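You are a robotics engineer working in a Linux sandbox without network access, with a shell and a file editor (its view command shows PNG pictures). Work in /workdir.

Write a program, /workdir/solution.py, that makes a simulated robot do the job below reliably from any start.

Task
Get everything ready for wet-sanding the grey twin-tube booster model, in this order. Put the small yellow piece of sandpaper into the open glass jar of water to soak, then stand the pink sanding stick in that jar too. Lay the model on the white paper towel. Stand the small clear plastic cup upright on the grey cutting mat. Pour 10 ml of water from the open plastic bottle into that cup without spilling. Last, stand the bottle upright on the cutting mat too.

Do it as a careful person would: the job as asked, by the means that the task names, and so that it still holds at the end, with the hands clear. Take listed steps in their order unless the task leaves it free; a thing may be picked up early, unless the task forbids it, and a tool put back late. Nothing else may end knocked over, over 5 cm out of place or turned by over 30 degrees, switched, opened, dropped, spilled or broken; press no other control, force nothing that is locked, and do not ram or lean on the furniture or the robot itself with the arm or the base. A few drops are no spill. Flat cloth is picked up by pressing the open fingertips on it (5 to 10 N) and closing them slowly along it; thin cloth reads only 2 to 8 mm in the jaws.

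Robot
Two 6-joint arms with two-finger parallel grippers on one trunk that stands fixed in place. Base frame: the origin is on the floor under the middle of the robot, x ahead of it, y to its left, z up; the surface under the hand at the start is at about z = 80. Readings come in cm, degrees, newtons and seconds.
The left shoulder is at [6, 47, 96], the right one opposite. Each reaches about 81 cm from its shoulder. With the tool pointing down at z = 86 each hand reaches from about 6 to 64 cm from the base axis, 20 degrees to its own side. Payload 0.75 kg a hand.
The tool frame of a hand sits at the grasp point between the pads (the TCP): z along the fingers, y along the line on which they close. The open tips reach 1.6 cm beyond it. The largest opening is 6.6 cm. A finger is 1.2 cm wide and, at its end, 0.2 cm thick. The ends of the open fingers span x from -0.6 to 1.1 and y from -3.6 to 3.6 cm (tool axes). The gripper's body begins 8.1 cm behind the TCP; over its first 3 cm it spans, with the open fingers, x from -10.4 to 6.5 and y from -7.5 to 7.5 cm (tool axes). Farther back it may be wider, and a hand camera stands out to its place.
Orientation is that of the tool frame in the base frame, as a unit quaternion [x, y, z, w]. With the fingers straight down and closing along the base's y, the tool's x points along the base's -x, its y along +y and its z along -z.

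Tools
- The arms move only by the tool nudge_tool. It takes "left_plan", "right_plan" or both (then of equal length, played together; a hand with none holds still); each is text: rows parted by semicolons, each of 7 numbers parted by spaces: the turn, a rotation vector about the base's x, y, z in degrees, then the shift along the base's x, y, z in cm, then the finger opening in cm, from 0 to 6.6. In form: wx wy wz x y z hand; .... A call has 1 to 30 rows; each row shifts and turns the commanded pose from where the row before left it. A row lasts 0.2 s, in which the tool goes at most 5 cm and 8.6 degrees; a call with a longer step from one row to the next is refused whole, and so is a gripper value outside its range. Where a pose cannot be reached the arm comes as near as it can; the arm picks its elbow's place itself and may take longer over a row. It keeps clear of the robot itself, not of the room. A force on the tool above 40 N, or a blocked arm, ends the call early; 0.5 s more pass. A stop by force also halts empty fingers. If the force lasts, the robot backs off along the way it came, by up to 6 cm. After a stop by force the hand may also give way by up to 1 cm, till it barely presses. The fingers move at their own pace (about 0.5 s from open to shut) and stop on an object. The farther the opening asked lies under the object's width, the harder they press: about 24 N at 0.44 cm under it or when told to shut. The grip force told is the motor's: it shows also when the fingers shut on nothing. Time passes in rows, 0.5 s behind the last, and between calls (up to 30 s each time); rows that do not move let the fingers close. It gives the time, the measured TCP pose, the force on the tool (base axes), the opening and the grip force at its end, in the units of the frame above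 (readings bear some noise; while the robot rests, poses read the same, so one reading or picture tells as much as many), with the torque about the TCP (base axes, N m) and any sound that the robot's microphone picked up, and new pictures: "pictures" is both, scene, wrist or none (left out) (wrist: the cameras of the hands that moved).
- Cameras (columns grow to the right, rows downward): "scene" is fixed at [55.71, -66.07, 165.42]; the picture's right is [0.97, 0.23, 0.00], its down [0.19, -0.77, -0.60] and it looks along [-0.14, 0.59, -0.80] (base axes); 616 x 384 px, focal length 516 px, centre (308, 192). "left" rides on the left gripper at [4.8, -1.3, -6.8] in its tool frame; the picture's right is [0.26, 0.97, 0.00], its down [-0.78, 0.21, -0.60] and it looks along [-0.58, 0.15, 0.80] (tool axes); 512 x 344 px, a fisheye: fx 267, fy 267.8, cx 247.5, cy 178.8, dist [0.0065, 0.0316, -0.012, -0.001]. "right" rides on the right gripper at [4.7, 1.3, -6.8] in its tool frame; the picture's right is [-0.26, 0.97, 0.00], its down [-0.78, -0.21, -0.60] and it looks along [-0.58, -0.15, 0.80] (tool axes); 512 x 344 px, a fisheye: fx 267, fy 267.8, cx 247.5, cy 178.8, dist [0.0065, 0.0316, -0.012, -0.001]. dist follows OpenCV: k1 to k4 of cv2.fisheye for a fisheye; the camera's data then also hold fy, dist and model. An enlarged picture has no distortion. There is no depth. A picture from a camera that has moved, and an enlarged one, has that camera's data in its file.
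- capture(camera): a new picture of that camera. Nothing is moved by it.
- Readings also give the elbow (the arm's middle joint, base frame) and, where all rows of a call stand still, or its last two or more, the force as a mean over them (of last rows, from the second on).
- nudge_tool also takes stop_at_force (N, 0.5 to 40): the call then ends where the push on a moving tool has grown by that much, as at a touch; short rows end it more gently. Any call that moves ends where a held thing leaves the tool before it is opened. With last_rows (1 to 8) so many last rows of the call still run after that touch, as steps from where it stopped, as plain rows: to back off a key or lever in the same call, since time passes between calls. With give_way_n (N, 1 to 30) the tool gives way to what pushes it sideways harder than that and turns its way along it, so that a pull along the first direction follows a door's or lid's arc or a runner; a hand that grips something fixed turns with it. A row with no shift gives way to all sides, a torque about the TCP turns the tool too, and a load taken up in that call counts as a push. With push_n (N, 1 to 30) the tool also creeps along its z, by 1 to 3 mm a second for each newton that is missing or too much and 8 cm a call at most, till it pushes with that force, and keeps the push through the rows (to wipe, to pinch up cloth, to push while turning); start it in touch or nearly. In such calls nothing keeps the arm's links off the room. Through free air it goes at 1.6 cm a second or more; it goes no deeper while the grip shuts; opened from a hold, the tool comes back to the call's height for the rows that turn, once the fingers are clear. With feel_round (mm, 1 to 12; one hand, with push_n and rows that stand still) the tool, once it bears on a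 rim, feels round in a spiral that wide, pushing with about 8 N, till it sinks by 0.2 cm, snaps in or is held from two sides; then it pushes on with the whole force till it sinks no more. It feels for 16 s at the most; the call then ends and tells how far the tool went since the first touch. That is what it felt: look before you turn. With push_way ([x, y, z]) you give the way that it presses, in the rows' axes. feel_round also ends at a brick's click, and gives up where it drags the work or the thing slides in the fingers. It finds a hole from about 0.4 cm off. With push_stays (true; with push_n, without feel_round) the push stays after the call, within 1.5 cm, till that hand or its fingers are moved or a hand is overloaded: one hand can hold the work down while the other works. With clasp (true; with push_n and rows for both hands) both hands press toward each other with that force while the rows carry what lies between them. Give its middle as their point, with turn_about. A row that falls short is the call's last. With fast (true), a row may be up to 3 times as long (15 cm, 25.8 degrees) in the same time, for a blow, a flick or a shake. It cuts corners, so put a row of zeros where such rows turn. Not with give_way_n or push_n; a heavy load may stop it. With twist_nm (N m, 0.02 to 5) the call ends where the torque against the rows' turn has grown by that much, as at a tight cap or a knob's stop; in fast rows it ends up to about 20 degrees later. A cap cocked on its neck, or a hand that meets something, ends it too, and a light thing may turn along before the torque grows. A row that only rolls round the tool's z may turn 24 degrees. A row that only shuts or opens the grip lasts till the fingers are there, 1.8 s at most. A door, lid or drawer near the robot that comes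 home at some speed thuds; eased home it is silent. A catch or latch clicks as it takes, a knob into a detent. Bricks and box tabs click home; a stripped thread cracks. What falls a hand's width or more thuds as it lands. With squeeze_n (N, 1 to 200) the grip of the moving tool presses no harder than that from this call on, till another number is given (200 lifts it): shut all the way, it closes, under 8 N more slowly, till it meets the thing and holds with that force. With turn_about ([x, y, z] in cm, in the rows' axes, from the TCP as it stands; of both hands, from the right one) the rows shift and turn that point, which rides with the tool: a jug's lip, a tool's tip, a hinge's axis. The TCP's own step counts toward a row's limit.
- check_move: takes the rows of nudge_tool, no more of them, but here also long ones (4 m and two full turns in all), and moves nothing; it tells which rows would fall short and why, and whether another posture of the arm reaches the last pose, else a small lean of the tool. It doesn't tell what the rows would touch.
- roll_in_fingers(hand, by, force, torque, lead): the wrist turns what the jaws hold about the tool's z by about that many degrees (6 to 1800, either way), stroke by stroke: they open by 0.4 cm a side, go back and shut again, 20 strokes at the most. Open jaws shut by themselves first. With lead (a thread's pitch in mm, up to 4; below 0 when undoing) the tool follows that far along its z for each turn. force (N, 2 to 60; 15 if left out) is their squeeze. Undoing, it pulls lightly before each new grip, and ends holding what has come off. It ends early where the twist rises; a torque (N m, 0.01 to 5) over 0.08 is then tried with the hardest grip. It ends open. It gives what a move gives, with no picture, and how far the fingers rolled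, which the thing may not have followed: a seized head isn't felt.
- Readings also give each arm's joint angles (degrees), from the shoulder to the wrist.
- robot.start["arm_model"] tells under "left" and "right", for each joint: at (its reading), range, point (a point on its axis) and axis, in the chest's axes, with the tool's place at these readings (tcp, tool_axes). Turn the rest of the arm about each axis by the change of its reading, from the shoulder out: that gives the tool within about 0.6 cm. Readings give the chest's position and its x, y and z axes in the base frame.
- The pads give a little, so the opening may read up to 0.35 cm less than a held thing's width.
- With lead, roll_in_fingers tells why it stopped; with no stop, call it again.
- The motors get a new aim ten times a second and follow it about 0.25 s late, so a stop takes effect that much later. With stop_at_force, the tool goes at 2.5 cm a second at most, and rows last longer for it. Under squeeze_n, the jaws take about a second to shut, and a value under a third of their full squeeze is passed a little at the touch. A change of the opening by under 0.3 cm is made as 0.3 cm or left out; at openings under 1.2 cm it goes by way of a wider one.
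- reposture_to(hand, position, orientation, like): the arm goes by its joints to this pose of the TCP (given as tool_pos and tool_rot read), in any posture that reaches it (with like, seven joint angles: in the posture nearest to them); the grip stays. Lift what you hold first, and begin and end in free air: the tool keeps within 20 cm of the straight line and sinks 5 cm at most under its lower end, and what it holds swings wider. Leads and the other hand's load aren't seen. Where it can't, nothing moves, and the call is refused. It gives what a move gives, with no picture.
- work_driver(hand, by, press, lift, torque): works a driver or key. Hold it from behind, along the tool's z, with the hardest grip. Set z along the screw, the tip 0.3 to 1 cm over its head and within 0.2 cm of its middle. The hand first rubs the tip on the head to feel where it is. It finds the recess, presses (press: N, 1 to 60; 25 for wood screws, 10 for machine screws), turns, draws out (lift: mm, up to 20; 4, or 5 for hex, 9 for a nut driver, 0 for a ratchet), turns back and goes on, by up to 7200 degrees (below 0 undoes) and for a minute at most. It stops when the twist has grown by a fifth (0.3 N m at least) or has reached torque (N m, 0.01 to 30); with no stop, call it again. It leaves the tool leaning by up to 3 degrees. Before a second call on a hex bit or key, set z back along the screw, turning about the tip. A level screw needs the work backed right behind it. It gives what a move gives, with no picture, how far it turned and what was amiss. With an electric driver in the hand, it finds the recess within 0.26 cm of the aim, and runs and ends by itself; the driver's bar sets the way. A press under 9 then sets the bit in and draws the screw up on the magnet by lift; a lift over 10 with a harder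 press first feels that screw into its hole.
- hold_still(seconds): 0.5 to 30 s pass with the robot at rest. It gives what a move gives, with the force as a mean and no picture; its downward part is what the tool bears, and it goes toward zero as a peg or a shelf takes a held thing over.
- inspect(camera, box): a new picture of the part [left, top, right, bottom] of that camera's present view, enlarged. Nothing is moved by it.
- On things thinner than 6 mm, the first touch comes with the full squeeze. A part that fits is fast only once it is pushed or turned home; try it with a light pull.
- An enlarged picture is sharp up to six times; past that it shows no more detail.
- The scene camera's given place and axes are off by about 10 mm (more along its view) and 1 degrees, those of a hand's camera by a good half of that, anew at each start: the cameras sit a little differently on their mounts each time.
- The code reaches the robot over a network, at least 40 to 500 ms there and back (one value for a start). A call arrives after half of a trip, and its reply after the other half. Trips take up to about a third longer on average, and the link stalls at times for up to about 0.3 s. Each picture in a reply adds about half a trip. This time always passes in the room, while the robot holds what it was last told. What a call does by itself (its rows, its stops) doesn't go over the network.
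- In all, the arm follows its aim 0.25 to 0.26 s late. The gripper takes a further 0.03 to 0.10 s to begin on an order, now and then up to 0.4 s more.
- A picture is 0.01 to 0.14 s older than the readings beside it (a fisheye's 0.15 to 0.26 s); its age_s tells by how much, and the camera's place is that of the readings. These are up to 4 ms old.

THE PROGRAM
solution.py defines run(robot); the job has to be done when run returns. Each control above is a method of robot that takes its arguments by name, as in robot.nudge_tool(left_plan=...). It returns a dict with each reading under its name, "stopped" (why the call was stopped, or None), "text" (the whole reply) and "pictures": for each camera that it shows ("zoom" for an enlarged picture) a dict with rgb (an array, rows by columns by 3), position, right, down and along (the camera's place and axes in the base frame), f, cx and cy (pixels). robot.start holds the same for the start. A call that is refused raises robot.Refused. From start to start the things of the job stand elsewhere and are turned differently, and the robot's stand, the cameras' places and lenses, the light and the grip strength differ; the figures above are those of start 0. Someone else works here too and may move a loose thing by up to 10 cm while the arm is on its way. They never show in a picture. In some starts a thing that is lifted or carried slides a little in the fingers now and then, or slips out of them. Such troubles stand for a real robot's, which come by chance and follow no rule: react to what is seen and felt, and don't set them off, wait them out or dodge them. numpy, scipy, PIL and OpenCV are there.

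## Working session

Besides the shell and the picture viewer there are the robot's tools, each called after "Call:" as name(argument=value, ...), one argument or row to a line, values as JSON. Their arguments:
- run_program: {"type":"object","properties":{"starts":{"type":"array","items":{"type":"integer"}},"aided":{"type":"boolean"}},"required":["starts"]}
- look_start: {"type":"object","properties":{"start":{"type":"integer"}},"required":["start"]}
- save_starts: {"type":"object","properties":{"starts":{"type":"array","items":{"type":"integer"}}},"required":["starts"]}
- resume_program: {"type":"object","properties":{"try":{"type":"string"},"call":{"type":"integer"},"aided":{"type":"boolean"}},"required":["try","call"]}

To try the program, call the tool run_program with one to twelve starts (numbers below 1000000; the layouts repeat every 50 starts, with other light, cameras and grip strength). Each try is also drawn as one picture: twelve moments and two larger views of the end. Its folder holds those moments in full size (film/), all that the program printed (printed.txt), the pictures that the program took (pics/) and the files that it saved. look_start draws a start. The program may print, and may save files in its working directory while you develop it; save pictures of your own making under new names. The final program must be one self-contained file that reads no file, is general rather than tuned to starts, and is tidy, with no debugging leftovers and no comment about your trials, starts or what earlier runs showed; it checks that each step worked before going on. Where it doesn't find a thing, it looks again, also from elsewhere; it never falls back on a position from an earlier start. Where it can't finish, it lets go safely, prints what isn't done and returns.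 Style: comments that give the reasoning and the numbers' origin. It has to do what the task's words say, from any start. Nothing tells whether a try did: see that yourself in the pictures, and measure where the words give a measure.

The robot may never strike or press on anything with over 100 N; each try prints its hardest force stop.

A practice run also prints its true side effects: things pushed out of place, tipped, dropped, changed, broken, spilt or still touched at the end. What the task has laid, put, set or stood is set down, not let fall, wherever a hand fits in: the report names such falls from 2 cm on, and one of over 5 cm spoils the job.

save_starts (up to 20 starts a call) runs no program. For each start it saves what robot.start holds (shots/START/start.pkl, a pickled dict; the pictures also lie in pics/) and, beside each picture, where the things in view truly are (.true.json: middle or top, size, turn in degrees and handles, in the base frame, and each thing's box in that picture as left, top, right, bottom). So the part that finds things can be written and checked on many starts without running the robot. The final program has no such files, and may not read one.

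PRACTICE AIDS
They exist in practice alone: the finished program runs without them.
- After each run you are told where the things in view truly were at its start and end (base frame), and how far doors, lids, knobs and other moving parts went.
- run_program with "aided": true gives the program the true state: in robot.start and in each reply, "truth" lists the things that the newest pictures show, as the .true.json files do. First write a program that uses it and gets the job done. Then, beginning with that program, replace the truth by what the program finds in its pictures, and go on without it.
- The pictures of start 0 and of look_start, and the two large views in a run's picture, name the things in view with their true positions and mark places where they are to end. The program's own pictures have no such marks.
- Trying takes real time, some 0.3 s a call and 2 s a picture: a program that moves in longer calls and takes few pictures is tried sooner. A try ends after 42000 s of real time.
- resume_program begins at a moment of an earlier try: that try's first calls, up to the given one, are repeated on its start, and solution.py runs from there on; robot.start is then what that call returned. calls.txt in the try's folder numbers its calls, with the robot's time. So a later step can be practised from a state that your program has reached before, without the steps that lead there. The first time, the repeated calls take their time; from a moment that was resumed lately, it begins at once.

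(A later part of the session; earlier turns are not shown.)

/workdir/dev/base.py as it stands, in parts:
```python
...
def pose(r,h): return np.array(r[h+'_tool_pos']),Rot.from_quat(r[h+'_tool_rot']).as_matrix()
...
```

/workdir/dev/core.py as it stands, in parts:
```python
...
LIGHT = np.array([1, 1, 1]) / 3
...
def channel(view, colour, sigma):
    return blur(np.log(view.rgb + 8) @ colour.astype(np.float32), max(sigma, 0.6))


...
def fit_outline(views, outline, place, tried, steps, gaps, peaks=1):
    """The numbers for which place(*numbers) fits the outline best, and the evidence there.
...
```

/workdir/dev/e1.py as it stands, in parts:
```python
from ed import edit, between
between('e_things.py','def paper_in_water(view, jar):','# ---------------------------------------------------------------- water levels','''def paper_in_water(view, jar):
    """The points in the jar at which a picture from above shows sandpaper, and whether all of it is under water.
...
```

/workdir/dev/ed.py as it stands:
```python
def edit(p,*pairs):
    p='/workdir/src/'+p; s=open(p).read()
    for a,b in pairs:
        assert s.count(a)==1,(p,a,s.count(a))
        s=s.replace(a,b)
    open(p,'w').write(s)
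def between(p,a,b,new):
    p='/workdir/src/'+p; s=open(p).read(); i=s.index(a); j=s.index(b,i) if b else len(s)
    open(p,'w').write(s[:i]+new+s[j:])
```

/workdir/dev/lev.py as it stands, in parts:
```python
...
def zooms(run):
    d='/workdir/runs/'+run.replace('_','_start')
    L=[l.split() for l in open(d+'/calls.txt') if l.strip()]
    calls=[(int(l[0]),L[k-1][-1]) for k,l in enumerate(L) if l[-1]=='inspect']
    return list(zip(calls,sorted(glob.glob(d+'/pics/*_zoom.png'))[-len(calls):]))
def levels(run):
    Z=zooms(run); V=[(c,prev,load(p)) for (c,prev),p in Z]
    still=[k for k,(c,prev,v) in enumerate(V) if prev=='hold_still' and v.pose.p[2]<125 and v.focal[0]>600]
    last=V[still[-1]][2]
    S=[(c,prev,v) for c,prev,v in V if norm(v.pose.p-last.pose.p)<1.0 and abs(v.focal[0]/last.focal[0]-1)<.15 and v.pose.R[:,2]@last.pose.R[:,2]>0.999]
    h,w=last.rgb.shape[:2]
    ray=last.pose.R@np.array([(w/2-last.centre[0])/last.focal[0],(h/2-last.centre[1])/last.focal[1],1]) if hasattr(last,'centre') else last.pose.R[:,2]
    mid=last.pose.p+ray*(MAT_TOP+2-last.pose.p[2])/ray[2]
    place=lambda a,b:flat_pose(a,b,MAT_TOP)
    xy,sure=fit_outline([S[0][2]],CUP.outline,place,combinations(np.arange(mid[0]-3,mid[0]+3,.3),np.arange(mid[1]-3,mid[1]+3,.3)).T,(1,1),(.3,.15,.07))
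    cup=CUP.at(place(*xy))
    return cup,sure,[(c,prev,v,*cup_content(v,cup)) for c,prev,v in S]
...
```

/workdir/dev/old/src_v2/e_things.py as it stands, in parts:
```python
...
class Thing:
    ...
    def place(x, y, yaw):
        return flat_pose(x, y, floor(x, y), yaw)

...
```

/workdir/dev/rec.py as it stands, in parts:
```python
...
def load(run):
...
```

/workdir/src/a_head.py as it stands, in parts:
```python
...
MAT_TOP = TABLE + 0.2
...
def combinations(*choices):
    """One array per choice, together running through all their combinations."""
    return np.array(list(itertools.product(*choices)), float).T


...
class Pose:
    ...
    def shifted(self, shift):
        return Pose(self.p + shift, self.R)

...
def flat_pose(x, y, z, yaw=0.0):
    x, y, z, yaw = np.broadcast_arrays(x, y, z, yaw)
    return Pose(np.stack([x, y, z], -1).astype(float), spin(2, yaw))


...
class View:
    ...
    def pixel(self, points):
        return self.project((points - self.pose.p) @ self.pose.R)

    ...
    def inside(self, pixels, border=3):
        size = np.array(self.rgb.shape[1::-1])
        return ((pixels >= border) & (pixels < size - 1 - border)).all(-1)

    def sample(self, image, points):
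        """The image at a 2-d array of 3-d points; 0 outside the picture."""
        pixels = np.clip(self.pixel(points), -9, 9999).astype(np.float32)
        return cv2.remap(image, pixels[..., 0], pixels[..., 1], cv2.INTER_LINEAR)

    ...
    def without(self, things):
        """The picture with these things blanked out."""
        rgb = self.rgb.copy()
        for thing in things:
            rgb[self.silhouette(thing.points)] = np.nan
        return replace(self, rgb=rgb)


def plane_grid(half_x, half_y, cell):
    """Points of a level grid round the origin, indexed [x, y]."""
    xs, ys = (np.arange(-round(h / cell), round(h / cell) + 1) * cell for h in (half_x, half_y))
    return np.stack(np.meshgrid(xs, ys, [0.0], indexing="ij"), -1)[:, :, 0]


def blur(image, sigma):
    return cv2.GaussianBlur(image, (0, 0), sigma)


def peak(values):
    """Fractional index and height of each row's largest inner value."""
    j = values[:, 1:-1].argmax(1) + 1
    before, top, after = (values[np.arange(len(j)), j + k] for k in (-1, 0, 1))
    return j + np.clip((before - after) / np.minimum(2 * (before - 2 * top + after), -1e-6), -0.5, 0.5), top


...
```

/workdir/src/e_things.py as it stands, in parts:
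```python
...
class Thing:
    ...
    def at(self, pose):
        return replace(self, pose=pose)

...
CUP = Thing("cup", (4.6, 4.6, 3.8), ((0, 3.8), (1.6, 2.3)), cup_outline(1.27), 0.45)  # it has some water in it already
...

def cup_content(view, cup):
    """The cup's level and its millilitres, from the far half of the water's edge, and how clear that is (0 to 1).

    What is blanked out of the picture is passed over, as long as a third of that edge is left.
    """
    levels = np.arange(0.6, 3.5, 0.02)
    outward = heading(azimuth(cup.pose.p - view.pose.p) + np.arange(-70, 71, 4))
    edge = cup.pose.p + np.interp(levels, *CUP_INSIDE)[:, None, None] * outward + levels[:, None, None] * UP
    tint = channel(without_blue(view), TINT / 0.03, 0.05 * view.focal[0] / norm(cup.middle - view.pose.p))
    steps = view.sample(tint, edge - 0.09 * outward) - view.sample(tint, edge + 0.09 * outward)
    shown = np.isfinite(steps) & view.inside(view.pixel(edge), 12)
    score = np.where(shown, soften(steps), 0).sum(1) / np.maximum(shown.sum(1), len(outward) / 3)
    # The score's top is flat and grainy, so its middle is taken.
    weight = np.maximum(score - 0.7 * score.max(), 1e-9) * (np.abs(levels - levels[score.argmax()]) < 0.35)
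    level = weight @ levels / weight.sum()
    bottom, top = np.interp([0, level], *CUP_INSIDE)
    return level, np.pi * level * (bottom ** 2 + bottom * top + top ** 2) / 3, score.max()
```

View /workdir/dev/m.png

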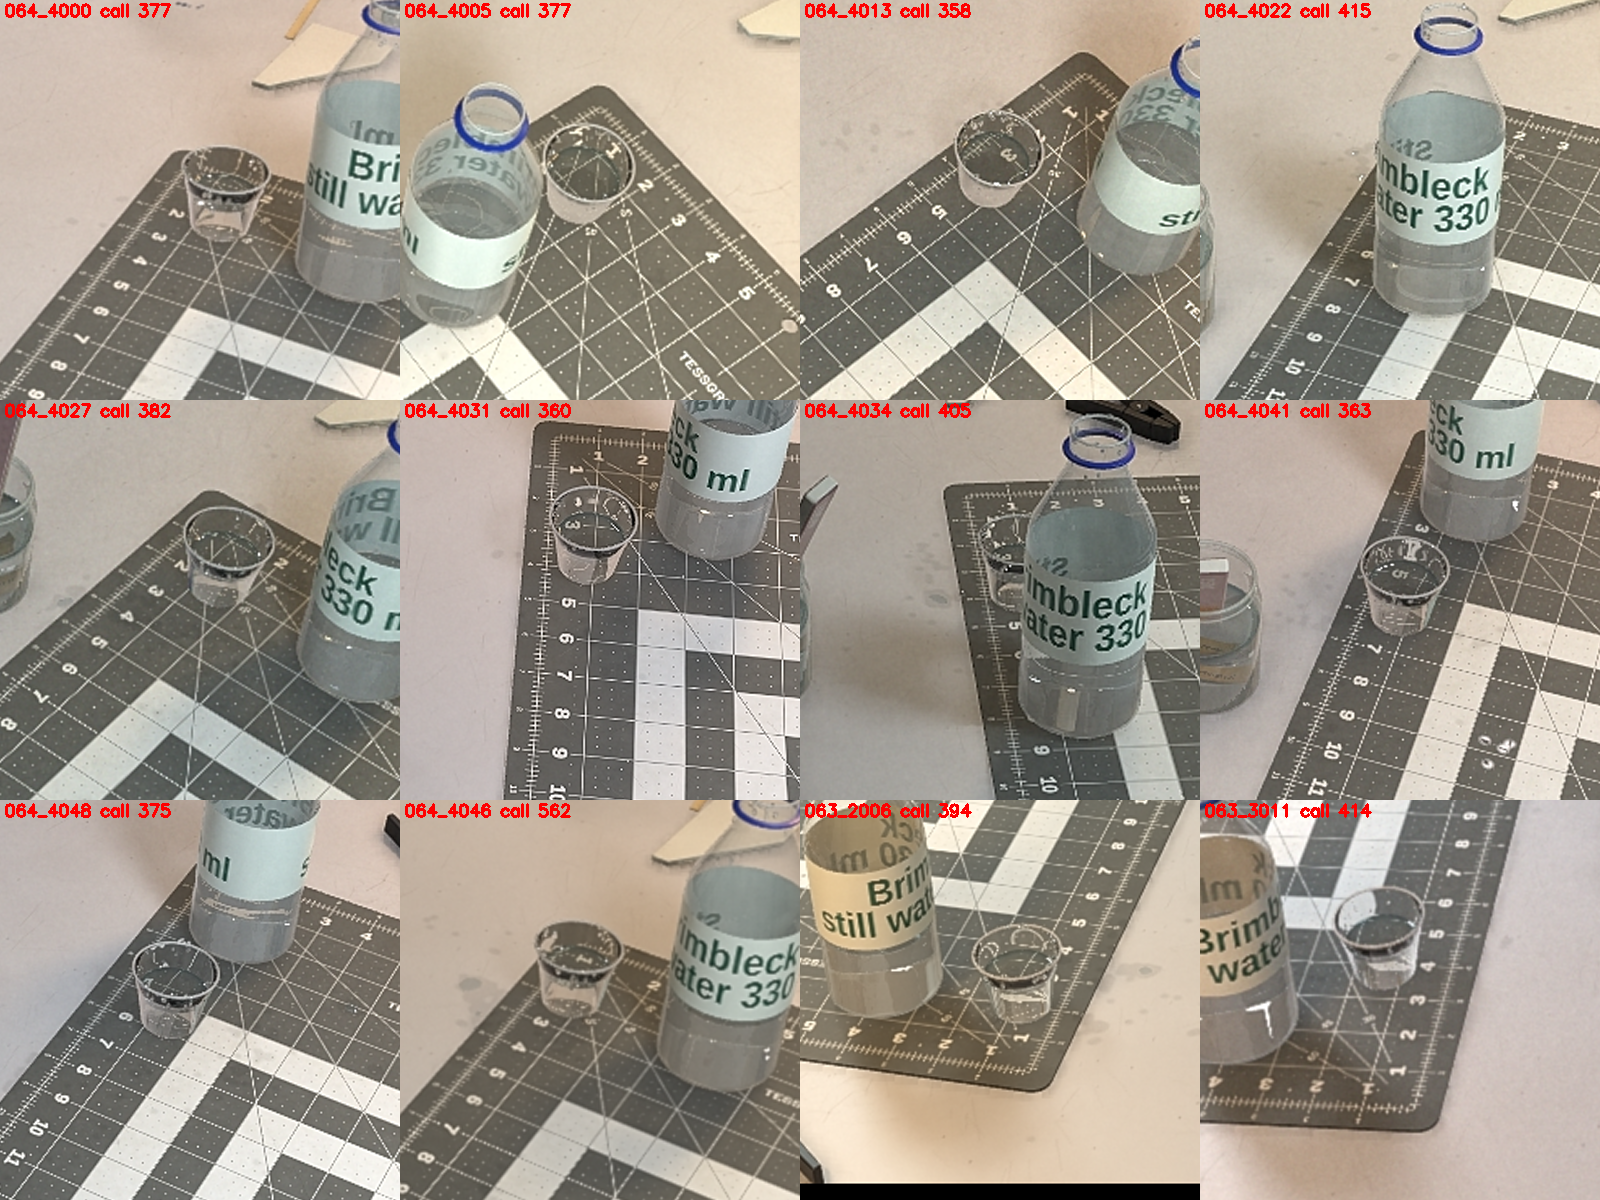

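```bash
cd /workdir/dev; cat harness.py; cat build.py; sed -n 1,400p ../src/c_arm.py | sed -n '/^class Arm/,$p'; grep -il "spil\|splash" *.py *.txt *.md 2>/dev/null; ls ../runs/055_start1004 ../runs/043_start129; cat ../runs/043_start129/solution.py | head -60
```

```text
"""dev only: runs core.run with notes, truth logging and saved states"""
import core, pickle, time, glob, os, traceback, numpy as np, cv2
from core import *
np.set_printoptions(precision=2,suppress=True,linewidth=200)
LIMIT=16000
class Spy:
    def __init__(s,robot,n=0):
        s._r=robot; s.start=robot.start; s.Refused=robot.Refused; s.n=n; s.T={}; s.pics={}; s.f=open('notes.pkl','wb'); s.t=0; s.log=open('log.txt','w'); s.seen(robot.start); s.t0=time.time()
    def seen(s,r):
        for t in (r.get('truth') or []):
            if 'centre' in t: s.T[t['name']]=t
        s.t=r.get('time',s.t)
        for k,p in (r.get('pictures') or {}).items(): s.pics[key(p['rgb'])]='%03d_%s'%(s.n,k)
    def __getattr__(s,name):
        fn=getattr(s._r,name)
        def call(**kw):
            if time.time()-s.t0>LIMIT: print('OUT OF REAL TIME',file=s.log,flush=True); raise KeyboardInterrupt
            s.n+=1; t=time.time(); r=fn(**kw); s.seen(r)
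            side=[k[:-5] for k in kw if k.endswith('_plan')]; x=''
            if side: k=side[0]; x='%s rows %d pos %s F %s w %.2f'%(k,kw[k+'_plan'].count(';')+1,r[k+'_tool_pos'],r[k+'_force'],r[k+'_gripper_width'])
            extra=[l for l in r.get('text','').split('\n') if 'sound' in l or 'heard' in l]
            print(s.n,'%.1f real %.0f +%.1f'%(s.t,time.time()-s.t0,time.time()-t),name,kw.get('camera',''),x,r.get('stopped') or '',extra or '',file=s.log,flush=True)
            return r
        return call
    def note(s,tag,**kw):
        if 'views' in kw: kw['views']=[replace(v,rgb=s.pics.get(key(v.rgb),v.rgb)) for v in kw['views']]
        pickle.dump(dict(kw,tag=tag,call=s.n,t=s.t,truth=dict(s.T)),s.f); s.f.flush()
        print('    #',tag,' '.join(f'{k}={short(v)}' for k,v in kw.items() if k not in('views','spots')),file=s.log,flush=True)
def key(rgb): return np.asarray(rgb[::37,::41]).astype(np.uint8).tobytes()
def short(v):
    if isinstance(v,Thing): return str(v.pose.p)+('%.0f'%azimuth(v.pose.R[:,0]) if v.turning else '')
    if isinstance(v,Pose): return str(v.p)
    if isinstance(v,tuple): return '/'.join(short(x) for x in v)
    if isinstance(v,(float,np.floating)): return '%.2f'%v
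    return str(v)
def owners(job): return [job.bench,*job.bench.arms]
def save(job,robot):
    for o in owners(job): o.robot=None
    pickle.dump(job,open('state_%03d.pkl'%robot.n,'wb'))
    for o in owners(job): o.robot=robot
def restore(path,robot):
    job=pickle.load(open(path,'rb'))
    for o in owners(job): o.robot=robot
    for n,t in job.things.items():
        for k in KINDS:
            if k.name==n and k.size==t.size: job.things[n]=k.at(t.pose)
    return job
KINDS=(PAPER,FOLDED_PAPER,STICK,TOWEL,MODEL,JAR,CUP,BOTTLE)
def spy(robot,n=0):
    robot=Spy(robot,n); core.note=robot.note
    def p(*a): print(*a); print('  >>',*a,file=robot.log,flush=True)
    core.print=p
    if not hasattr(Job,'_attempt'): Job._attempt=Job.attempt
    def attempt(job,kind,*a):
        save(job,robot); robot.note('step',name=kind.name,mat=job.bench.mat.p); Job._attempt(job,kind,*a)
    Job.attempt=attempt
    return robot
def dry():
    """everything but the water: tilts only to 45 degrees"""
    def run(self,amount):
        held=self.arm.held
        view,seen,sure=self.cup_view(); self.things[CUP.name]=seen; c=cup_content(view,seen); core.note('level',content=c[0],clear=c[1])
        self.aim_lip(45); self.tilt_to(0,.8); self.arm.held=held; self.poured=amount
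    Pour.run=run
def only(count):
    """stop after the first steps"""
    def work(self,left):
        for step in self.steps()[:count]: self.attempt(*step)
        core.note('end')
    Job.work=work
def splash(dose=14):
    """experiment: starts near the known onset and takes a wide picture after each dip"""
    core.DOSE=dose
    known=pickle.load(open('/workdir/dev/onsets.pkl','rb'))
    work=Job.work
    def begin(job,left):
        b,j=job.things['bottle'].pose.p[:2],job.things['jar'].pose.p[:2]
        k=min(known.values(),key=lambda v:norm(b-v[1])+norm(j-v[2])); job.pour.peak=k[0]-2.0+6
        work(job,left)
    Job.work=begin
    measure=Pour.measure
    def m(s,view):
        try: return measure(s,view)
        finally:
            v=s.bench.close_ups(s.cup.pose.p,13,[s.watcher]); core.note('wide',views=v,thing=s.cup,bottle=s.arm.load,toward=s.toward,tool=s.arm.pose)
    Pour.measure=m
    dip=Pour.dip
    def d(s,tilt):
        if not hasattr(s,'first'):
            s.first=1; v=s.bench.close_ups(s.cup.pose.p,13,[s.watcher]); core.note('wide',views=v,thing=s.cup,bottle=s.arm.load,toward=s.toward,tool=s.arm.pose)
        dip(s,tilt)
    Pour.dip=d
def meddle(robot,table):
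    """tests of the recovery: spoils the program's own belief about one thing, or makes it think the stick was held up"""
    import off
    T={t['name']:t for t in robot.start['truth'] if 'centre' in t}
    def gap(s):
        S=off.truth(s); return sum(norm(np.array(S[n]['centre'])-T[n]['centre']) for n in ('rinse jar','water cup','water bottle','fine sanding stick') if n in S and n in T)
    lay=min(range(35),key=gap); todo=list(table.get(lay,[])); core.print('layout',lay,'meddling',todo); rng=np.random.default_rng(lay)
    def spoil(job,name):
        t=job.things[name]
        for _ in range(500):
            p=t.pose.p+heading(rng.uniform(0,360))*rng.uniform(6,10); n=t.at(Pose(at_height(p,job.lookout.floor(*p[:2])),t.pose.R@spin(2,rng.uniform(-20,20))))
            if n.points[:,0].min()>21 and norm((p-job.bench.right.shoulder)[:2])<max(64,norm((t.pose.p-job.bench.right.shoulder)[:2])+1) and all(o.distance(n.points).min()>3 for k,o in job.things.items() if k!=name):
                job.things[name]=n; core.print('TEST: belief about',name,'shifted by',(p-t.pose.p).round(1)); return
    take=Job.take
    def take2(job,kind,*a):
        if kind.name in todo: todo.remove(kind.name); spoil(job,kind.name)
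        return take(job,kind,*a)
    Job.take=take2
    carry=Job.carry
    def carry2(job,arm,goal,before,target=None):
        if target and target.name in todo: todo.remove(target.name); spoil(job,target.name)
        return carry(job,arm,goal,before,target)
    Job.carry=carry2
    gauge=Lookout.gauge
    def gauge2(s,arm):
        gauge(s,arm)
        if 'holdup' in todo and arm.held.name==STICK.name and s.things[JAR.name].distance(arm.load.points).min()<-1:
            todo.remove('holdup'); h=arm.held; arm.held=h.at(h.pose.shifted(h.pose.R[:,0]*np.sign(arm.load.pose.R[2,0])*3)); core.print('TEST: hold spoilt')
    Lookout.gauge=gauge2
    fill=Job.fill_cup
    def fill2(job,arm):
        if 'pour' in todo:
            todo.remove('pour'); t=job.things[CUP.name]; job.things[CUP.name]=t.at(t.pose.shifted([1.5,-5,0])); core.print('TEST: belief about the cup shifted')
        return fill(job,arm)
    Job.fill_cup=fill2
import glob
src=''.join(open(f).read() for f in sorted(glob.glob('/workdir/src/[a-z]_*.py')))
open('/workdir/dev/core.py','w').write(src.rstrip()+'\n')
class Arm:
    """Kinematics, calibration and motion of one arm.

    Joint angles here are the true ones (reading plus calibrated offset), with the left arm's mirrored
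    signs undone: waist, shoulder, elbow, forearm roll, wrist bend, tool roll.
    """

    def __init__(self, robot, side):
        self.robot, self.side = robot, side
        model = robot.start["arm_model"][side]
        self.outward = 1 if side == "left" else -1
        self.signs = np.array([-self.outward, 1, 1, -self.outward, 1, -self.outward])
        shoulder, elbow, wrist = np.array(model["point"])[[1, 3, 5]]
        self.shoulder = shoulder + np.round(robot.start["chest position"], 1)
        self.lengths = norm(np.diff([shoulder, elbow, wrist, model["tcp"]], axis=0))
        self.crook = np.degrees(np.arccos(unit(elbow - shoulder)[2])) - model["at"][1]
        self.limits = np.array(model["range"])[JOINTS]
        self.offsets = np.zeros(6)  # true joint angles less their readings
        self.mount = np.zeros(6)    # the hand camera's true pose in its given one
        self.extra_lead = np.zeros((2, 6))  # learnt on the way, see leads()
        self.opening = WIDE_OPEN
        self.held = None            # the thing in the fingers, posed in the tool frame
        self.read(robot.start)
        self.aim = self.q - self.offsets
        self.lens = View.of(robot.start["pictures"][side])
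        self.camera = self.read_pose.inverse() @ self.lens.pose  # in the tool frame
        self.unhidden = np.ones(self.lens.rgb.shape[:2], np.uint8)  # the pixels that open fingers leave free
        fingers = finger_points(WIDE_OPEN)
        for finger in (fingers[fingers[:, 1] < 0], fingers[fingers[:, 1] > 0]):
            pixels = self.lens.pixel(self.read_pose.place(finger)).round().astype(np.int32)
            cv2.fillConvexPoly(self.unhidden, cv2.convexHull(pixels), 0)

    # -- kinematics

    def links(self, q):
        """Elbow, wrist and tool pose for joint angles (or a stack of them)."""
        waist = spin(2, q[..., 0])
        upper, fore = waist @ spin(1, q[..., 1] + self.crook), waist @ spin(1, q[..., 1] + q[..., 2])
        axes = fore @ spin(2, q[..., 3]) @ spin(1, q[..., 4]) @ spin(2, q[..., 5])
        elbow = self.shoulder + self.lengths[0] * upper[..., 2]
        wrist = elbow + self.lengths[1] * fore[..., 2]
        return elbow, wrist, Pose(wrist + self.lengths[2] * axes[..., 2], axes)

    def tool(self, q):
        return self.links(q)[2]

    def solve(self, pose):
        """Joint angles for a tool pose (or a stack), elbow up and wrist bend positive; NaN out of reach."""
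        upper, fore, hand = self.lengths
        wrist = pose.p - hand * pose.R[..., 2] - self.shoulder
        cosine = (norm(wrist) ** 2 - upper ** 2 - fore ** 2) / (2 * upper * fore)
        bend = np.arccos(np.where(np.abs(cosine) <= 1, cosine, np.nan))
        rise = (np.arctan2(norm(wrist[..., :2]), wrist[..., 2])
                - np.arctan2(fore * np.sin(bend), upper + fore * np.cos(bend)))
        waist, pitch, shoulder = azimuth(wrist), np.degrees(rise + bend), np.degrees(rise) - self.crook
        rest = np.swapaxes(spin(2, waist) @ spin(1, pitch), -1, -2) @ pose.R
        return np.stack([waist, shoulder, pitch - shoulder, azimuth(rest[..., 2]),
                         np.degrees(np.arccos(np.clip(rest[..., 2, 2], -1, 1))),
                         np.degrees(np.arctan2(rest[..., 2, 1], -rest[..., 2, 0]))], -1)

    def slack(self, q):
        """Degrees to the nearest joint limit."""
        read = q - self.offsets
        return np.minimum(read - self.limits[:, 0], self.limits[:, 1] - read).min(-1)

    def can_follow(self, path):
        """Whether a path is in reach, without jumps, and inside the limits (or no nearer them than its start)."""
        slack = self.slack(path)
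        return slack.min() > min(0.5, slack[0] - 0.5) and np.abs(np.diff(path, axis=0)).max() < 20

    def ease(self, q):
        """Degrees to the nearest joint limit, stretched elbow or straight wrist; below 0 is no use.

        Near the last two, small tool moves need big joint moves and friction reads as a large force.
        A limit does no harm till it is met, so the way to it counts half, less 5 degrees for leads and trims.
        """
        room = self.slack(q) - 5
        return np.nan_to_num(np.min([room, room / 2, q[..., 2] - self.crook - 26, q[..., 4] - 11], 0), nan=-99)

    def body(self, q):
        """Points on the hand behind the fingers and on the forearm's underside and flanks."""
        elbow, wrist, tool = self.links(q)
        spine = elbow[..., None, :] + np.linspace(0.2, 1, 9)[:, None] * (wrist - elbow)[..., None, :]
        aside = unit(np.cross(wrist - elbow, UP))[..., None, :]
        return np.concatenate([tool.place(HAND_POINTS)]
                              + [spine + FOREARM_RADIUS * way for way in (aside, -aside, -UP)], -2)

    def own_gap(self, q, points):
        """Least distance of points (a set for each posture) from the upper arm."""
        axis, points = unit(self.links(q)[0] - self.shoulder)[..., None, :], points - self.shoulder
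        along = np.clip((points * axis).sum(-1, keepdims=True), 0, self.lengths[0])
        return norm(points - along * axis).min(-1) - UPPER_ARM_RADIUS

    def outline(self, q):
        """Points on hand, fingers, forearm and load, for one posture or a stack."""
        tool = self.tool(q)
        parts = [self.body(q), tool.place(finger_points(WIDE_OPEN))]
        return np.concatenate(parts + ([tool.place(self.held.points)] if self.held else []), -2)

    def sees(self, poses, points):
        """For each tool pose, the share of the points that its camera would show."""
        pixels = self.lens.project((poses @ self.camera).inverse().place(points))
        return cv2.remap(self.unhidden, pixels.astype(np.float32), None, cv2.INTER_NEAREST).mean(1)

    # -- readings

    def read(self, reply):
        self.read_q = np.array(reply[self.side + "_joint angles"])[JOINTS] * self.signs
        self.read_pose = Pose(np.array(reply[self.side + "_tool_pos"]),
                              Rotation.from_quat(reply[self.side + "_tool_rot"]).as_matrix())
        self.width = reply[self.side + "_gripper_width"]

    def correction(self, read_q, offsets):
        """The rigid move from where the hand is read to where it truly is."""
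        return self.tool(read_q + offsets) @ self.tool(read_q).inverse()

    @property
    def pose(self):
        return self.correction(self.read_q, self.offsets) @ self.read_pose

    @property
    def hold(self):
        """The tool's pose in the frame of the thing that it holds."""
        return self.held.pose.inverse()

    @property
    def load(self):
        """The held thing, posed in the base frame."""
        return self.held.at(self.pose @ self.held.pose)

    @property
    def q(self):
        """True joint angles. They are read to 0.1 degrees only; the finer tool position trims them."""
        trim = np.linalg.lstsq(self.jacobian(self.read_q)[:3], self.read_pose.p - self.tool(self.read_q).p,
                               rcond=None)[0]
        return self.read_q + self.offsets + trim

    def jacobian(self, q):
        """Tool shift (cm) and turn (degrees) for one degree of each joint."""
        here, there = self.tool(q), self.tool(q + 0.01 * np.eye(6))
        return np.hstack([there.p - here.p, turn_vector(there.R @ here.R.T)]).T / 0.01

    def true_view(self, view, read_q=None):
        """A picture of the hand camera, posed as the calibration says."""
        correction = self.correction(self.read_q if read_q is None else read_q, self.offsets)
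        return replace(view, pose=correction @ view.pose @ small_pose(self.mount))

    # -- motion

    def send(self, aims, **options):
        """Play these joint aims, one a row, as the tool steps that nudge_tool takes."""
        poses = self.tool(np.vstack([self.aim, aims]))
        rows = []
        for k in range(len(aims)):
            step = np.r_[turn_vector(poses.R[k + 1] @ poses.R[k].T), poses.p[k + 1] - poses.p[k]]
            parts = int(max(norm(step[:3]) / 8.4, norm(step[3:]) / 4.9)) + 1  # a row's limits
            rows += [" ".join(f"{v:.4f}" for v in (*step / parts, self.opening))] * parts
        calls = -(-len(rows) // 30)
        for chunk in np.array_split(rows, calls):
            reply = self.robot.nudge_tool(**{self.side + "_plan": "; ".join(chunk)}, **options)
            self.read(reply)
            if reply["stopped"]:
                self.aim = self.q - self.offsets
                raise Trouble(f"the {self.side} arm was stopped: {reply['stopped']}")
        self.aim = aims[-1]
        return reply

    def leads(self, q):
        """How far the aim must lead each joint to move it down (first row) or up its scale.

        Measured over many moves. Friction grows with the load, so lifting the shoulder takes a lead in
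        proportion to the hand's reach, while in lowering it friction and weight cancel.
        """
        _, wrist, tool = self.links(q)
        reach = norm(((wrist + tool.p) / 2 - self.shoulder)[:2])
        return self.extra_lead + [[-0.2, -0.053 * reach, -1.05, -0.25, -0.3, -0.25],
                                  [0.2, 0.0, 0.25, 0.25, 0.25, 0.25]]

    def follow(self, path, pace=1.0, free=True, **options):
        """Move along a path of joint angles, leading each joint by its dead band.

        At pace 1 a row goes 3 cm or 6 degrees. In free air the miss at the end corrects the leads, but by
        no more than friction varies: a hand that was held up would wind them up without end.
        """
        start, each = self.q, np.arange(6)
        path = np.vstack([start, path[1:]])
        shifts = norm(np.diff(self.tool(path).p, axis=0))
        clock = np.r_[0, np.cumsum(np.maximum(shifts / 3, np.abs(np.diff(path, axis=0)).max(1) / 6) + 1e-6)]
        # Set off and arrive gently, so that water does not slop and nothing overshoots.
        share = np.linspace(0, 1, int(1.4 * clock[-1] / pace) + 2)
        share -= 0.1 * np.sin(2 * np.pi * share)
        wanted = np.stack([np.interp(share * clock[-1], clock, joint) for joint in path.T], 1)
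        lead, stuck, aims = self.aim - (start - self.offsets), start, []
        moved, rising = np.zeros(6, bool), np.zeros(6, int)
        for q in wanted[1:]:
            moves = np.abs(q - stuck) > 0.05
            moved, rising = moved | moves, np.where(moves, q > stuck, rising)
            stuck = np.where(moves, q, stuck)
            aims.append(q - self.offsets + np.where(moved, self.leads(q)[rising, each], lead))
        reply = self.send(np.array(aims), **options)
        if free:
            self.check_arrival(wanted[-1])
            self.extra_lead[rising, each] += 0.5 * np.clip(wanted[-1] - self.q, -1.0, 1.0) * moved
            self.extra_lead = np.clip(self.extra_lead, -0.7, 0.7)
        return reply

    def check_arrival(self, q):
        """Friction leaves the tool up to a centimetre off. Much more means that the robot has not gone all the way,
        and as the rows are steps, all further moves would be out by as much.
        """
        wanted, reached = self.tool(q), self.tool(self.q)
        miss = norm(wanted.p - reached.p)
        note("arrival", miss=miss, turn=norm(turn_vector(wanted.R @ reached.R.T)))
        if miss > 2.5 or norm(turn_vector(wanted.R @ reached.R.T)) > 7:
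            self.take_stock()
            raise Blocked(f"the {self.side} arm ended {miss:.1f} cm from where it was sent")

    def line(self, goal, pace=1.0, **options):
        """Move the tool straight to a pose."""
        path = self.solve(self.pose.toward(goal))
        if not self.can_follow(path):
            raise Blocked(f"the {self.side} arm cannot go straight on from here")
        return self.follow(path, pace, **options)

    def settle(self, goal, within=0.1, tries=6):
        """Trim the tool onto a pose that it is already near; the miss that remains is returned."""
        for _ in range(tries):
            if norm(goal.p - self.pose.p) < within and norm(turn_vector(goal.R @ self.pose.R.T)) < 12 * within:
                break
            self.line(goal)
        return norm(goal.p - self.pose.p)

    def grip(self, opening, rows=3, **options):
        self.opening = opening
        self.send(np.tile(self.aim, (rows, 1)), **options)
        return self.width

    def reposture(self, q):
        """Go to a posture by the joints. That also makes the commanded pose known exactly."""
        aim = q - self.offsets
        goal = self.tool(aim)
        like = np.zeros(7)
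        like[JOINTS] = aim * self.signs
        try:
            self.read(self.robot.reposture_to(hand=self.side, position=goal.p.tolist(), like=like.tolist(),
                                              orientation=Rotation.from_matrix(goal.R).as_quat().tolist()))
        except self.robot.Refused as refusal:
            raise Trouble(f"the {self.side} arm cannot change its posture: {refusal}") from refusal
        self.aim = aim

    def take_stock(self):
        """Make the commanded pose known again, after the robot may have changed it by itself."""
        try:
            self.reposture(self.q)
        except Trouble:
            self.aim = self.q - self.offsets  # it is then near the measured one

    def rest(self, **options):
        """Let the arm come to rest, as a picture lags the readings."""
        return self.send(self.aim[None], **options)

    def picture(self):
        return View.of(self.rest(pictures="wrist")["pictures"][self.side])


core.py
e1.py
e3.py
e4.py
final_solution.py
harness.py
../runs/043_start129:
calls.txt
film.png
printed.txt
shots.pkl
solution.py

../runs/055_start1004:
calls.txt
film.png
printed.txt
solution.py
import pickle, numpy as np
from scipy.spatial.transform import Rotation
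def run(robot):
    out=[]; wide=[]
    def shot(): out.append(robot.inspect(camera="right", box=[220,20,340,110])['pictures']['zoom'])
    def far(): wide.append(robot.inspect(camera="right", box=[170,0,370,160])['pictures']['zoom'])
    far()
    R=Rotation.from_quat(QUAT).as_matrix(); z=R[:,2]
    t=np.radians(-110); axis=np.cross([0,0,1],[np.cos(t),np.sin(t),0]); k=z@axis; print(z,k)
    def rows(a): return "; ".join("%.4f %.4f %.4f 0 0 0 0"%tuple(z*x/k) for x in a)
    for n in range(2):
        robot.nudge_tool(left_plan=rows([1.6,1.6])); shot(); shot(); shot()
        robot.nudge_tool(left_plan=rows([-3.2])); shot(); shot(); shot(); far()
    pickle.dump((out,wide),open('shots.pkl','wb'))
QUAT=[0.574, 0.557, 0.358, 0.483]
```

```bash
cd /workdir/dev; export OMP_NUM_THREADS=1; cat e4.py; python3 - <<'E' || exit 1
from ed import edit, between
edit('e_things.py',('''def cup_content(view, cup):''','''def steadied(view, first, cup):
    """A view of the cup, shifted so that the mat's print round the cup lies where a first view has it."""
    cell, reach = 0.03, 12  # a cell is about a pixel; the search reaches over so many of them
    grid = cup.pose.p + plane_grid(4, 4, cell)

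    def detail(view):
        light = view.sample(channel(view.without([cup]), LIGHT, 1), grid)
        light[~view.inside(view.pixel(grid))] = np.nan
        return np.nan_to_num(light - blur(light, 3))

    score = cv2.matchTemplate(detail(view), detail(first)[reach:-reach, reach:-reach], cv2.TM_CCORR)
    i, j = np.unravel_index(score.argmax(), score.shape)
    shift = (peak(np.array([score[:, j], score[i]]))[0] - reach) * cell
    return replace(view, pose=view.pose.shifted([*-shift, 0]))


def cup_content(view, cup):'''))
E
python3 build.py; cat > lev5.py <<'E'
from lev import *
for run in sys.argv[1:]:
    if run=='064_4046':
        Z={c:(prev,f) for (c,prev),f in zooms(run)}; f0=load(Z[273][1]); L=[(c,Z[c][0],load(Z[c][1])) for c in Z if 272<c<400]; L=[L[0]]+[t for t in L if t[2].focal[0]/f0.focal[0]>.8]
        h,w=f0.rgb.shape[:2]; ray=f0.pose.R@np.r_[(np.array([w,h])/2-f0.centre)/f0.focal,1]; mid=f0.pose.p+ray*(MAT_TOP+2-f0.pose.p[2])/ray[2]; place=lambda a,b:flat_pose(a,b,MAT_TOP)
        cup=CUP.at(place(*fit_outline([f0],CUP.outline,place,combinations(np.arange(mid[0]-3,mid[0]+3,.3),np.arange(mid[1]-3,mid[1]+3,.3)).T,(1,1),(.3,.15,.07))[0]))
    else: cup,sure,L=levels(run)
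    t=time.process_time(); ml=np.array([cup_content(steadied(t[2],L[1][2],cup),cup)[1] for t in L[1:]])
    print(run,'%.2fs'%((time.process_time()-t)/len(ml)),' '.join('%.1f%s'%(m-ml[0],'s'*(t[1]=='hold_still')) for m,t in zip(ml,L[1:])).replace('-0.0','0').replace(' 0.0',' 0'),flush=True)
E
(python3 lev5.py 064_4046 064_4000 064_4005 064_4013 064_4022 064_4027 > a1.txt 2>&1 &); python3 lev5.py 063_2006 064_4031 064_4034 064_4041 064_4048 063_3011 063_3020 > a2.txt 2>&1; sleep 8; cat a1.txt a2.txt
```

```text
from ed import edit, between
between('g_plan.py','    def fingers_in_jar(','    def stick_goal(','''    def paper_goal(self, arm, hold, _):
        """The paper's pose when its free end hangs steeply into the jar, the fingers in the middle of the mouth."""
        toward, lean, roll = combinations(range(0, 360, 15), range(0, 31, 5), (0, 180))
        # This deep the fingers, once opened, keep 0.5 cm from the rim. If they strike it, water splashes out.
        poses = (Pose(self.things[JAR.name].pose.p + JAR.height * UP, leaning(toward, lean, roll))
                 @ flat_pose(-0.3, 0, np.interp(lean, (0, 30), (2.0, 1.0)) - TIP))
        comfort = self.bench.comfort(arm, [(poses.shifted(up * UP), 2.5, None, [JAR.name, PAPER.name])
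                                           for up in (0, 4, 9)])
        goals = poses @ hold.inverse()
        # The fingers leant toward the free end when they took it.
        slope = np.degrees(np.arcsin(-goals.R[:, 2, 0] * np.sign(hold.R[0, 2])))
        k, worth = best_option(comfort * (slope > 15), np.maximum(55 - slope, 0) / 40 + lean / 150)
        return goals[k], worth

''')
between('j_job.py','    def poke_paper(','    def stand_stick(','''    def paper_soaks(self):
        spots, wet = self.lookout.paper_in_jar()
        if spots is None:
            return False
        if not wet:  # the fingers cannot open in the jar's mouth to get it out again
            print("not done: the sandpaper has caught in the jar above the water")
        self.planner.paper_spots = spots
        del self.things[PAPER.name]
        return True

''')
064_4046 0.03s 0.0 1.0 1.1 0.1 0.1 0.2 -0.2 -0.1 -0.2 -0.3 -0.4 -0.5 -0.3 -0.2 -0.2 -0.2 -6.8 -6.6 -0.5 -0.4 -0.4 -23.3 -23.2 -19.4 -7.0 6.4 -5.7 -5.5 -6.4 -6.9 -5.6 -23.2 -22.9 -21.4 -20.3 -19.8 -20.3s
064_4000 0.02s 0.0 0.1 0 0 0 0 0 0.1 0.1 0.1 0 0 0.1 0.1 0 0.1 0.1 0 0.1 0.1 0.1 0.1 0.1 0 0.5 1.8 2.6 4.7 6.5 7.5 8.8 7.9s 10.3 9.4s
064_4005 0.02s 0.0 0.1 0.1 0 0.1 0.1 0 0 0.1 0.1 0.1 0.1 0.1 0.1 0.1 0 0 0 0 0 0 0 0.1 0 0.2 2.3 3.8 6.2 7.4 8.6 7.9s 10.6 9.8s
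064_4013 0.02s 0.0 0 0 0 0 0 0 0 0 0.1 0.1 0 0 0.1 0.1 0.2 0.2 0.1 0.1 0.6 1.8 2.6 3.7 5.6 7.6 8.8 8.0s 11.2 10.3s
064_4022 0.02s 0.0 0.1 0 0 0 -0.1 -0.1 -0.1 0 0 0 0 0 0 -0.1 -0.1 0 -0.1 -0.1 0 -0.1 0 -0.1 -0.1 -0.1 -0.1 -0.1 -0.1 1.5 3.7 4.5 4.4 7.1 8.9 7.9s 10.1 9.1s 8.9 8.8s 9.5 9.5s 9.5 9.5s 9.6 9.6s
064_4027 0.02s 0.0 0 0 0 0 0 0 0 0 0 0 0 0 0 0 0 0 0 0 0 0 0 0 0 0.4 0.6 3.1 4.2 5.5 7.9 8.9 8.0s 10.0 9.0s 12.1 11.2s
063_2006 0.03s 0.0 0 0 0 0.1 0 0 0 0 0 0 0 0 0.1 0.1 0.1 0.1 0.1 0.1 0.1 0.1 0.1 0.1 0.1 0.1 0.1 0.2 0.6 2.7 4.5 4.9 6.1 8.3 7.3s 10.3 9.3s 12.5 11.6s
064_4031 0.02s 0.0 0 0 0 0 0 0 0 0 0 0 0 0.1 0 0 0.1 0 0.1 0 0.1 0.1 0.1 0 0.1 0.2 2.1 2.7 4.2 5.4 7.4 7.9 8.9 7.9s 10.5 9.4s
064_4034 0.02s 0.0 0 0 0 0 0 0 0.1 0.1 0.1 0.1 0.1 0 0 0 0.1 0.1 0.1 0.1 0.1 0.1 0.1 0.1 0.1 0.1 0.4 4.1 4.7 4.1 5.2 6.0 7.5 8.8 8.0s 9.8 8.8s
064_4041 0.02s 0.0 0.1 0.1 0 0.1 0.1 0.1 0.1 0.1 0 0 0.1 0.1 0 0 0 0 0 0 0 0.1 0.1 0.1 0.1 0.1 0.3 4.8 7.1 8.6 7.4s 10.1 9.0s 12.8 11.7s
064_4048 0.02s 0.0 0 0 0 0 0 0 0 0 0 0 0 0 0 0 0 0 0 0 0 0 0 0 0 1.8 4.4 5.7 7.8 8.5 7.6s 11.1 10.1s
063_3011 0.02s 0.0 0 0 0 0 -0.1 0 0 0 -0.1 -0.1 -0.1 -0.1 -0.1 -0.1 -0.1 -0.1 0 -0.1 -0.1 -0.1 -0.1 -0.1 -0.1 -0.1 -0.1 -0.3 6.4 10.1 9.3s
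063_3020 0.02s 0.0 0 0 0 0 0 0 0 0 0 0 0 0 -0.1 0 0 0 0 0 0 0.1 0.1 0 0 0.1 0 0.2 2.4 4.3 6.2 7.8 9.1 8.3s 10.2 9.3s
```

```bash
cd /workdir; md5sum solution.py dev/old/solution_063.py; wc -l solution.py src/*.py; cat src/i_pour.py
```

```text
53b6e1105154b5fccb29acf750854895  solution.py
53b6e1105154b5fccb29acf750854895  dev/old/solution_063.py
  2163 solution.py
   238 src/a_head.py
   123 src/b_mat.py
   295 src/c_arm.py
   145 src/d_sight.py
   151 src/e_things.py
   277 src/f_bench.py
   265 src/g_plan.py
   225 src/h_look.py
   161 src/i_pour.py
   324 src/j_job.py
  4367 total
# ---------------------------------------------------------------- pouring

DOSE = 10.0       # ml
SAFE_TILT = 50.0  # even a bottle that is full to its shoulder holds its water up to here
REST_BELOW = 3.5  # between dips the bottle rests this many degrees short of pouring


class Pour:
    """Doses water from the held bottle in short dips, while the other hand's camera reads the level in the cup.

    A reading comes over a second late, which at up to 10 ml a second is too late to stop a running stream by.
    """

    def __init__(self, lookout, planner):
        self.lookout, self.planner, self.bench, self.things = lookout, planner, lookout.bench, lookout.things
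        self.arm = self.watcher = self.toward = self.aside = None
        self.tilt, self.peak = 0.0, SAFE_TILT  # of the bottle at rest, and in the next dip
        self.before, self.poured = None, 0.0   # ml in the cup at first, and added since
        self.blind = []                        # bearings from which the water did not show

    @property
    def lacking(self):
        """The millilitres still to be poured. Under 0.8 counts as none: a dip brings 1 to 2, at times up to 4."""
        return DOSE - self.poured if DOSE - self.poured > 0.8 else 0.0

    @property
    def cup(self):
        return self.things[CUP.name]

    def planned(self, tilts):
        return pouring(self.cup, self.arm.hold, self.toward, self.aside, tilts)

    def postures(self, tilts):
        return self.arm.solve(self.planned(tilts) @ self.arm.hold)

    def tilt_to(self, tilt, pace):
        path = self.postures(np.linspace(self.tilt, tilt, int(abs(tilt - self.tilt) / 2) + 2))
        if not self.arm.can_follow(path):
            raise Blocked("the bottle cannot be tilted as planned")
        self.tilt = tilt
        self.arm.follow(path, pace)

    def take_places(self, arm):
        """The bottle goes beside the cup, and the camera where it sees into the cup past the bottle's neck."""
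        def cost(bearing):
            return (np.maximum(np.abs(wrap(bearing - self.toward)) - 95, 0) / 20
                    + sum(1.5 * (np.abs(wrap(bearing - blind)) < 25) for blind in self.blind))

        self.arm, self.watcher = arm, self.bench.other(arm)
        (self.toward, self.aside), worth = self.planner.pour_goal(arm, arm.hold, arm.q)
        if worth < IMPOSSIBLE:
            raise Blocked("there is no way to tilt the bottle over the cup")
        self.bench.travel(arm, self.postures(0.0), lowest=0, upright=True, pace=0.7)
        shoulder = self.planned(np.array([70, 85])).place(circle(2.2, 12, 6))
        wanted = np.vstack([self.cup.pose.place(np.vstack([circle(0, 2, 6), circle(2.6, 3.8, 12)])), *shoulder])
        # From over 45 degrees off the vertical the cup's front wall begins to hide the water's far edge.
        posture = self.bench.viewpoint(self.watcher, wanted, 25, cost, self.postures(np.arange(0, 97, 12)))
        if posture is None:
            raise Blocked("the free hand's camera cannot see into the cup")
        self.watcher.opening = WIDE_OPEN
        self.bench.travel(self.watcher, posture)

    def cup_view(self):
        views = self.bench.close_ups(self.cup.middle, 4.5, [self.watcher])
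        if not views:
            raise Trouble("the cup is out of the camera's view")
        return views[0]

    def measure(self, view):
        """Read how much is poured by now, and return how much of it is new.

        While neither cup nor camera moves, their errors drop out of the differences. For that, what the bottle
        hides in pouring is left out of all readings alike.
        """
        tilted = [BOTTLE.at(self.planned(tilt)) for tilt in (80, 88)]
        level, content, clear = cup_content(view.without(tilted), self.cup)
        note("level", views=[view], thing=self.cup, level=level, content=content, clear=clear, tilt=self.tilt)
        before = content if self.before is None else self.before
        gain = content - before - self.poured
        if clear < 0.5 or gain < -2.5:
            self.blind.append(azimuth(view.pose.p - self.cup.pose.p))
            raise Trouble("the water's edge in the cup does not show clearly")
        self.things[CUP.name] = replace(self.cup, outline=cup_outline(level))
        self.before, self.poured = before, content - before
        return gain

    def true_tilt(self):
        return np.degrees(np.arccos(self.arm.load.pose.R[2, 2]))

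    def aim_lip(self, tilt):
        """Tilt the bottle, and trim it till its blue ring shows that the lip is where it should be."""
        for attempt in range(TRIES):
            if attempt or not 0 <= tilt - self.tilt < 2:  # a small step is left to the dip
                self.tilt_to(tilt, 0.5)
            bottle = self.arm.load
            views = self.bench.close_ups(bottle.pose.p + 13 * bottle.pose.R[:, 2], 7, [self.watcher])

            def place(x, y):
                return flat_pose(x, y, 0) @ bottle.pose

            shift, sure = fit_outline(views, BOTTLE.outline, place, combinations(*[np.arange(-4, 4.1, 0.4)] * 2).T,
                                      (1, 1), (0.3, 0.15))
            if sure > 0.35:
                self.arm.held = bottle.at(self.arm.pose.inverse() @ bottle.pose.shifted([*shift, 0]))
            miss = norm((self.arm.load.pose.place(RING[None]) - self.planned(self.tilt).place(RING[None]))[0, :2])
            note("ring", views=views, thing=bottle, moved=(self.arm.load, sure), best=shift, miss=miss, tilt=self.true_tilt())
            if miss < 0.6:
                return
        raise Trouble("the bottle's lip does not stay over the cup")

    def dip(self, tilt):
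        """Dip the bottle to a tilt for 0.4 s, by the hand's roll alone, which has the least friction of all joints.

        Then a second passes for the water in the cup to settle; while it is rippled, it reads a millilitre off.
        """
        arm = self.arm
        roll = (tilt - self.true_tilt()) / (arm.pose.R[:, 2] @ np.cross(UP, heading(self.toward)))
        aim = arm.aim.copy()
        aim[5] = arm.read_q[5] + roll + arm.leads(arm.q)[int(roll > 0), 5] - arm.extra_lead[int(roll > 0), 5]
        arm.send(arm.aim + np.outer([0.5, 1, 1, 0.5] + [0] * 6, aim - arm.aim))

    def run(self):
        held, view = self.arm.held, self.cup_view()
        self.things[CUP.name] = self.lookout.refine(self.cup, [view], (0.25, 0.12, 0.07))[0]
        self.measure(view)
        had, readings, flowing = self.poured, [], False
        self.peak = max(self.peak - 6, SAFE_TILT)  # taken up anew, the bottle may sit a few degrees differently
        try:
            while self.lacking:
                if self.peak > 100:
                    raise Trouble("no more water comes from the bottle")
                # A dip brings more from a deeper rest, so once water flows, that follows the dips only from afar.
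                # Follow it must: the lip is no longer over the cup in a dip of much over 6 degrees.
                self.aim_lip(max(self.tilt, self.peak - REST_BELOW - flowing))
                self.dip(self.peak)
                gain = self.measure(self.cup_view())
                if DOSE - self.poured < 2:  # the readings that decide the dose are taken again on calmer water
                    self.watcher.read(self.bench.robot.hold_still(seconds=3))
                    gain += self.measure(self.cup_view())
                readings.append(self.before + self.poured)
                flowing = self.poured - had >= 1
                note("dip", peak=self.peak, gain=gain, poured=self.poured)
                if flowing:
                    # Each 12 ml that have left put off the flow by a degree; a degree more adds 3 ml to a dip.
                    wanted = np.clip(self.lacking / 2, 0.5, 1.8)
                    self.peak += gain / 12 + np.clip((wanted - gain) / 3, -0.6, 0.35)
                else:
                    # As the bottle comes down over the cup, the dry readings drift by up to a millilitre.
                    self.before = np.median(readings[-5:]) - had
                    self.poured = readings[-1] - self.before
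                    # The fill is unknown, so feel for it, in strides that lower the lip by 0.13 cm against the
                    # middle of the water's surface. The first dip that pours then brings about 5 ml at the most.
                    # A gain too small to be sure of may be the first drops, so it is followed by half a stride.
                    stride = np.interp(self.peak, (60, 75, 87), (2.2, 1.3, 1.0))
                    self.peak += stride * np.clip(self.lacking / 8, 0.3, 0.5 if gain > 0.35 else 1)
        finally:
            self.tilt_to(0, 0.8)
            self.arm.held = held
        print(f"poured {self.poured:.1f} ml")
```

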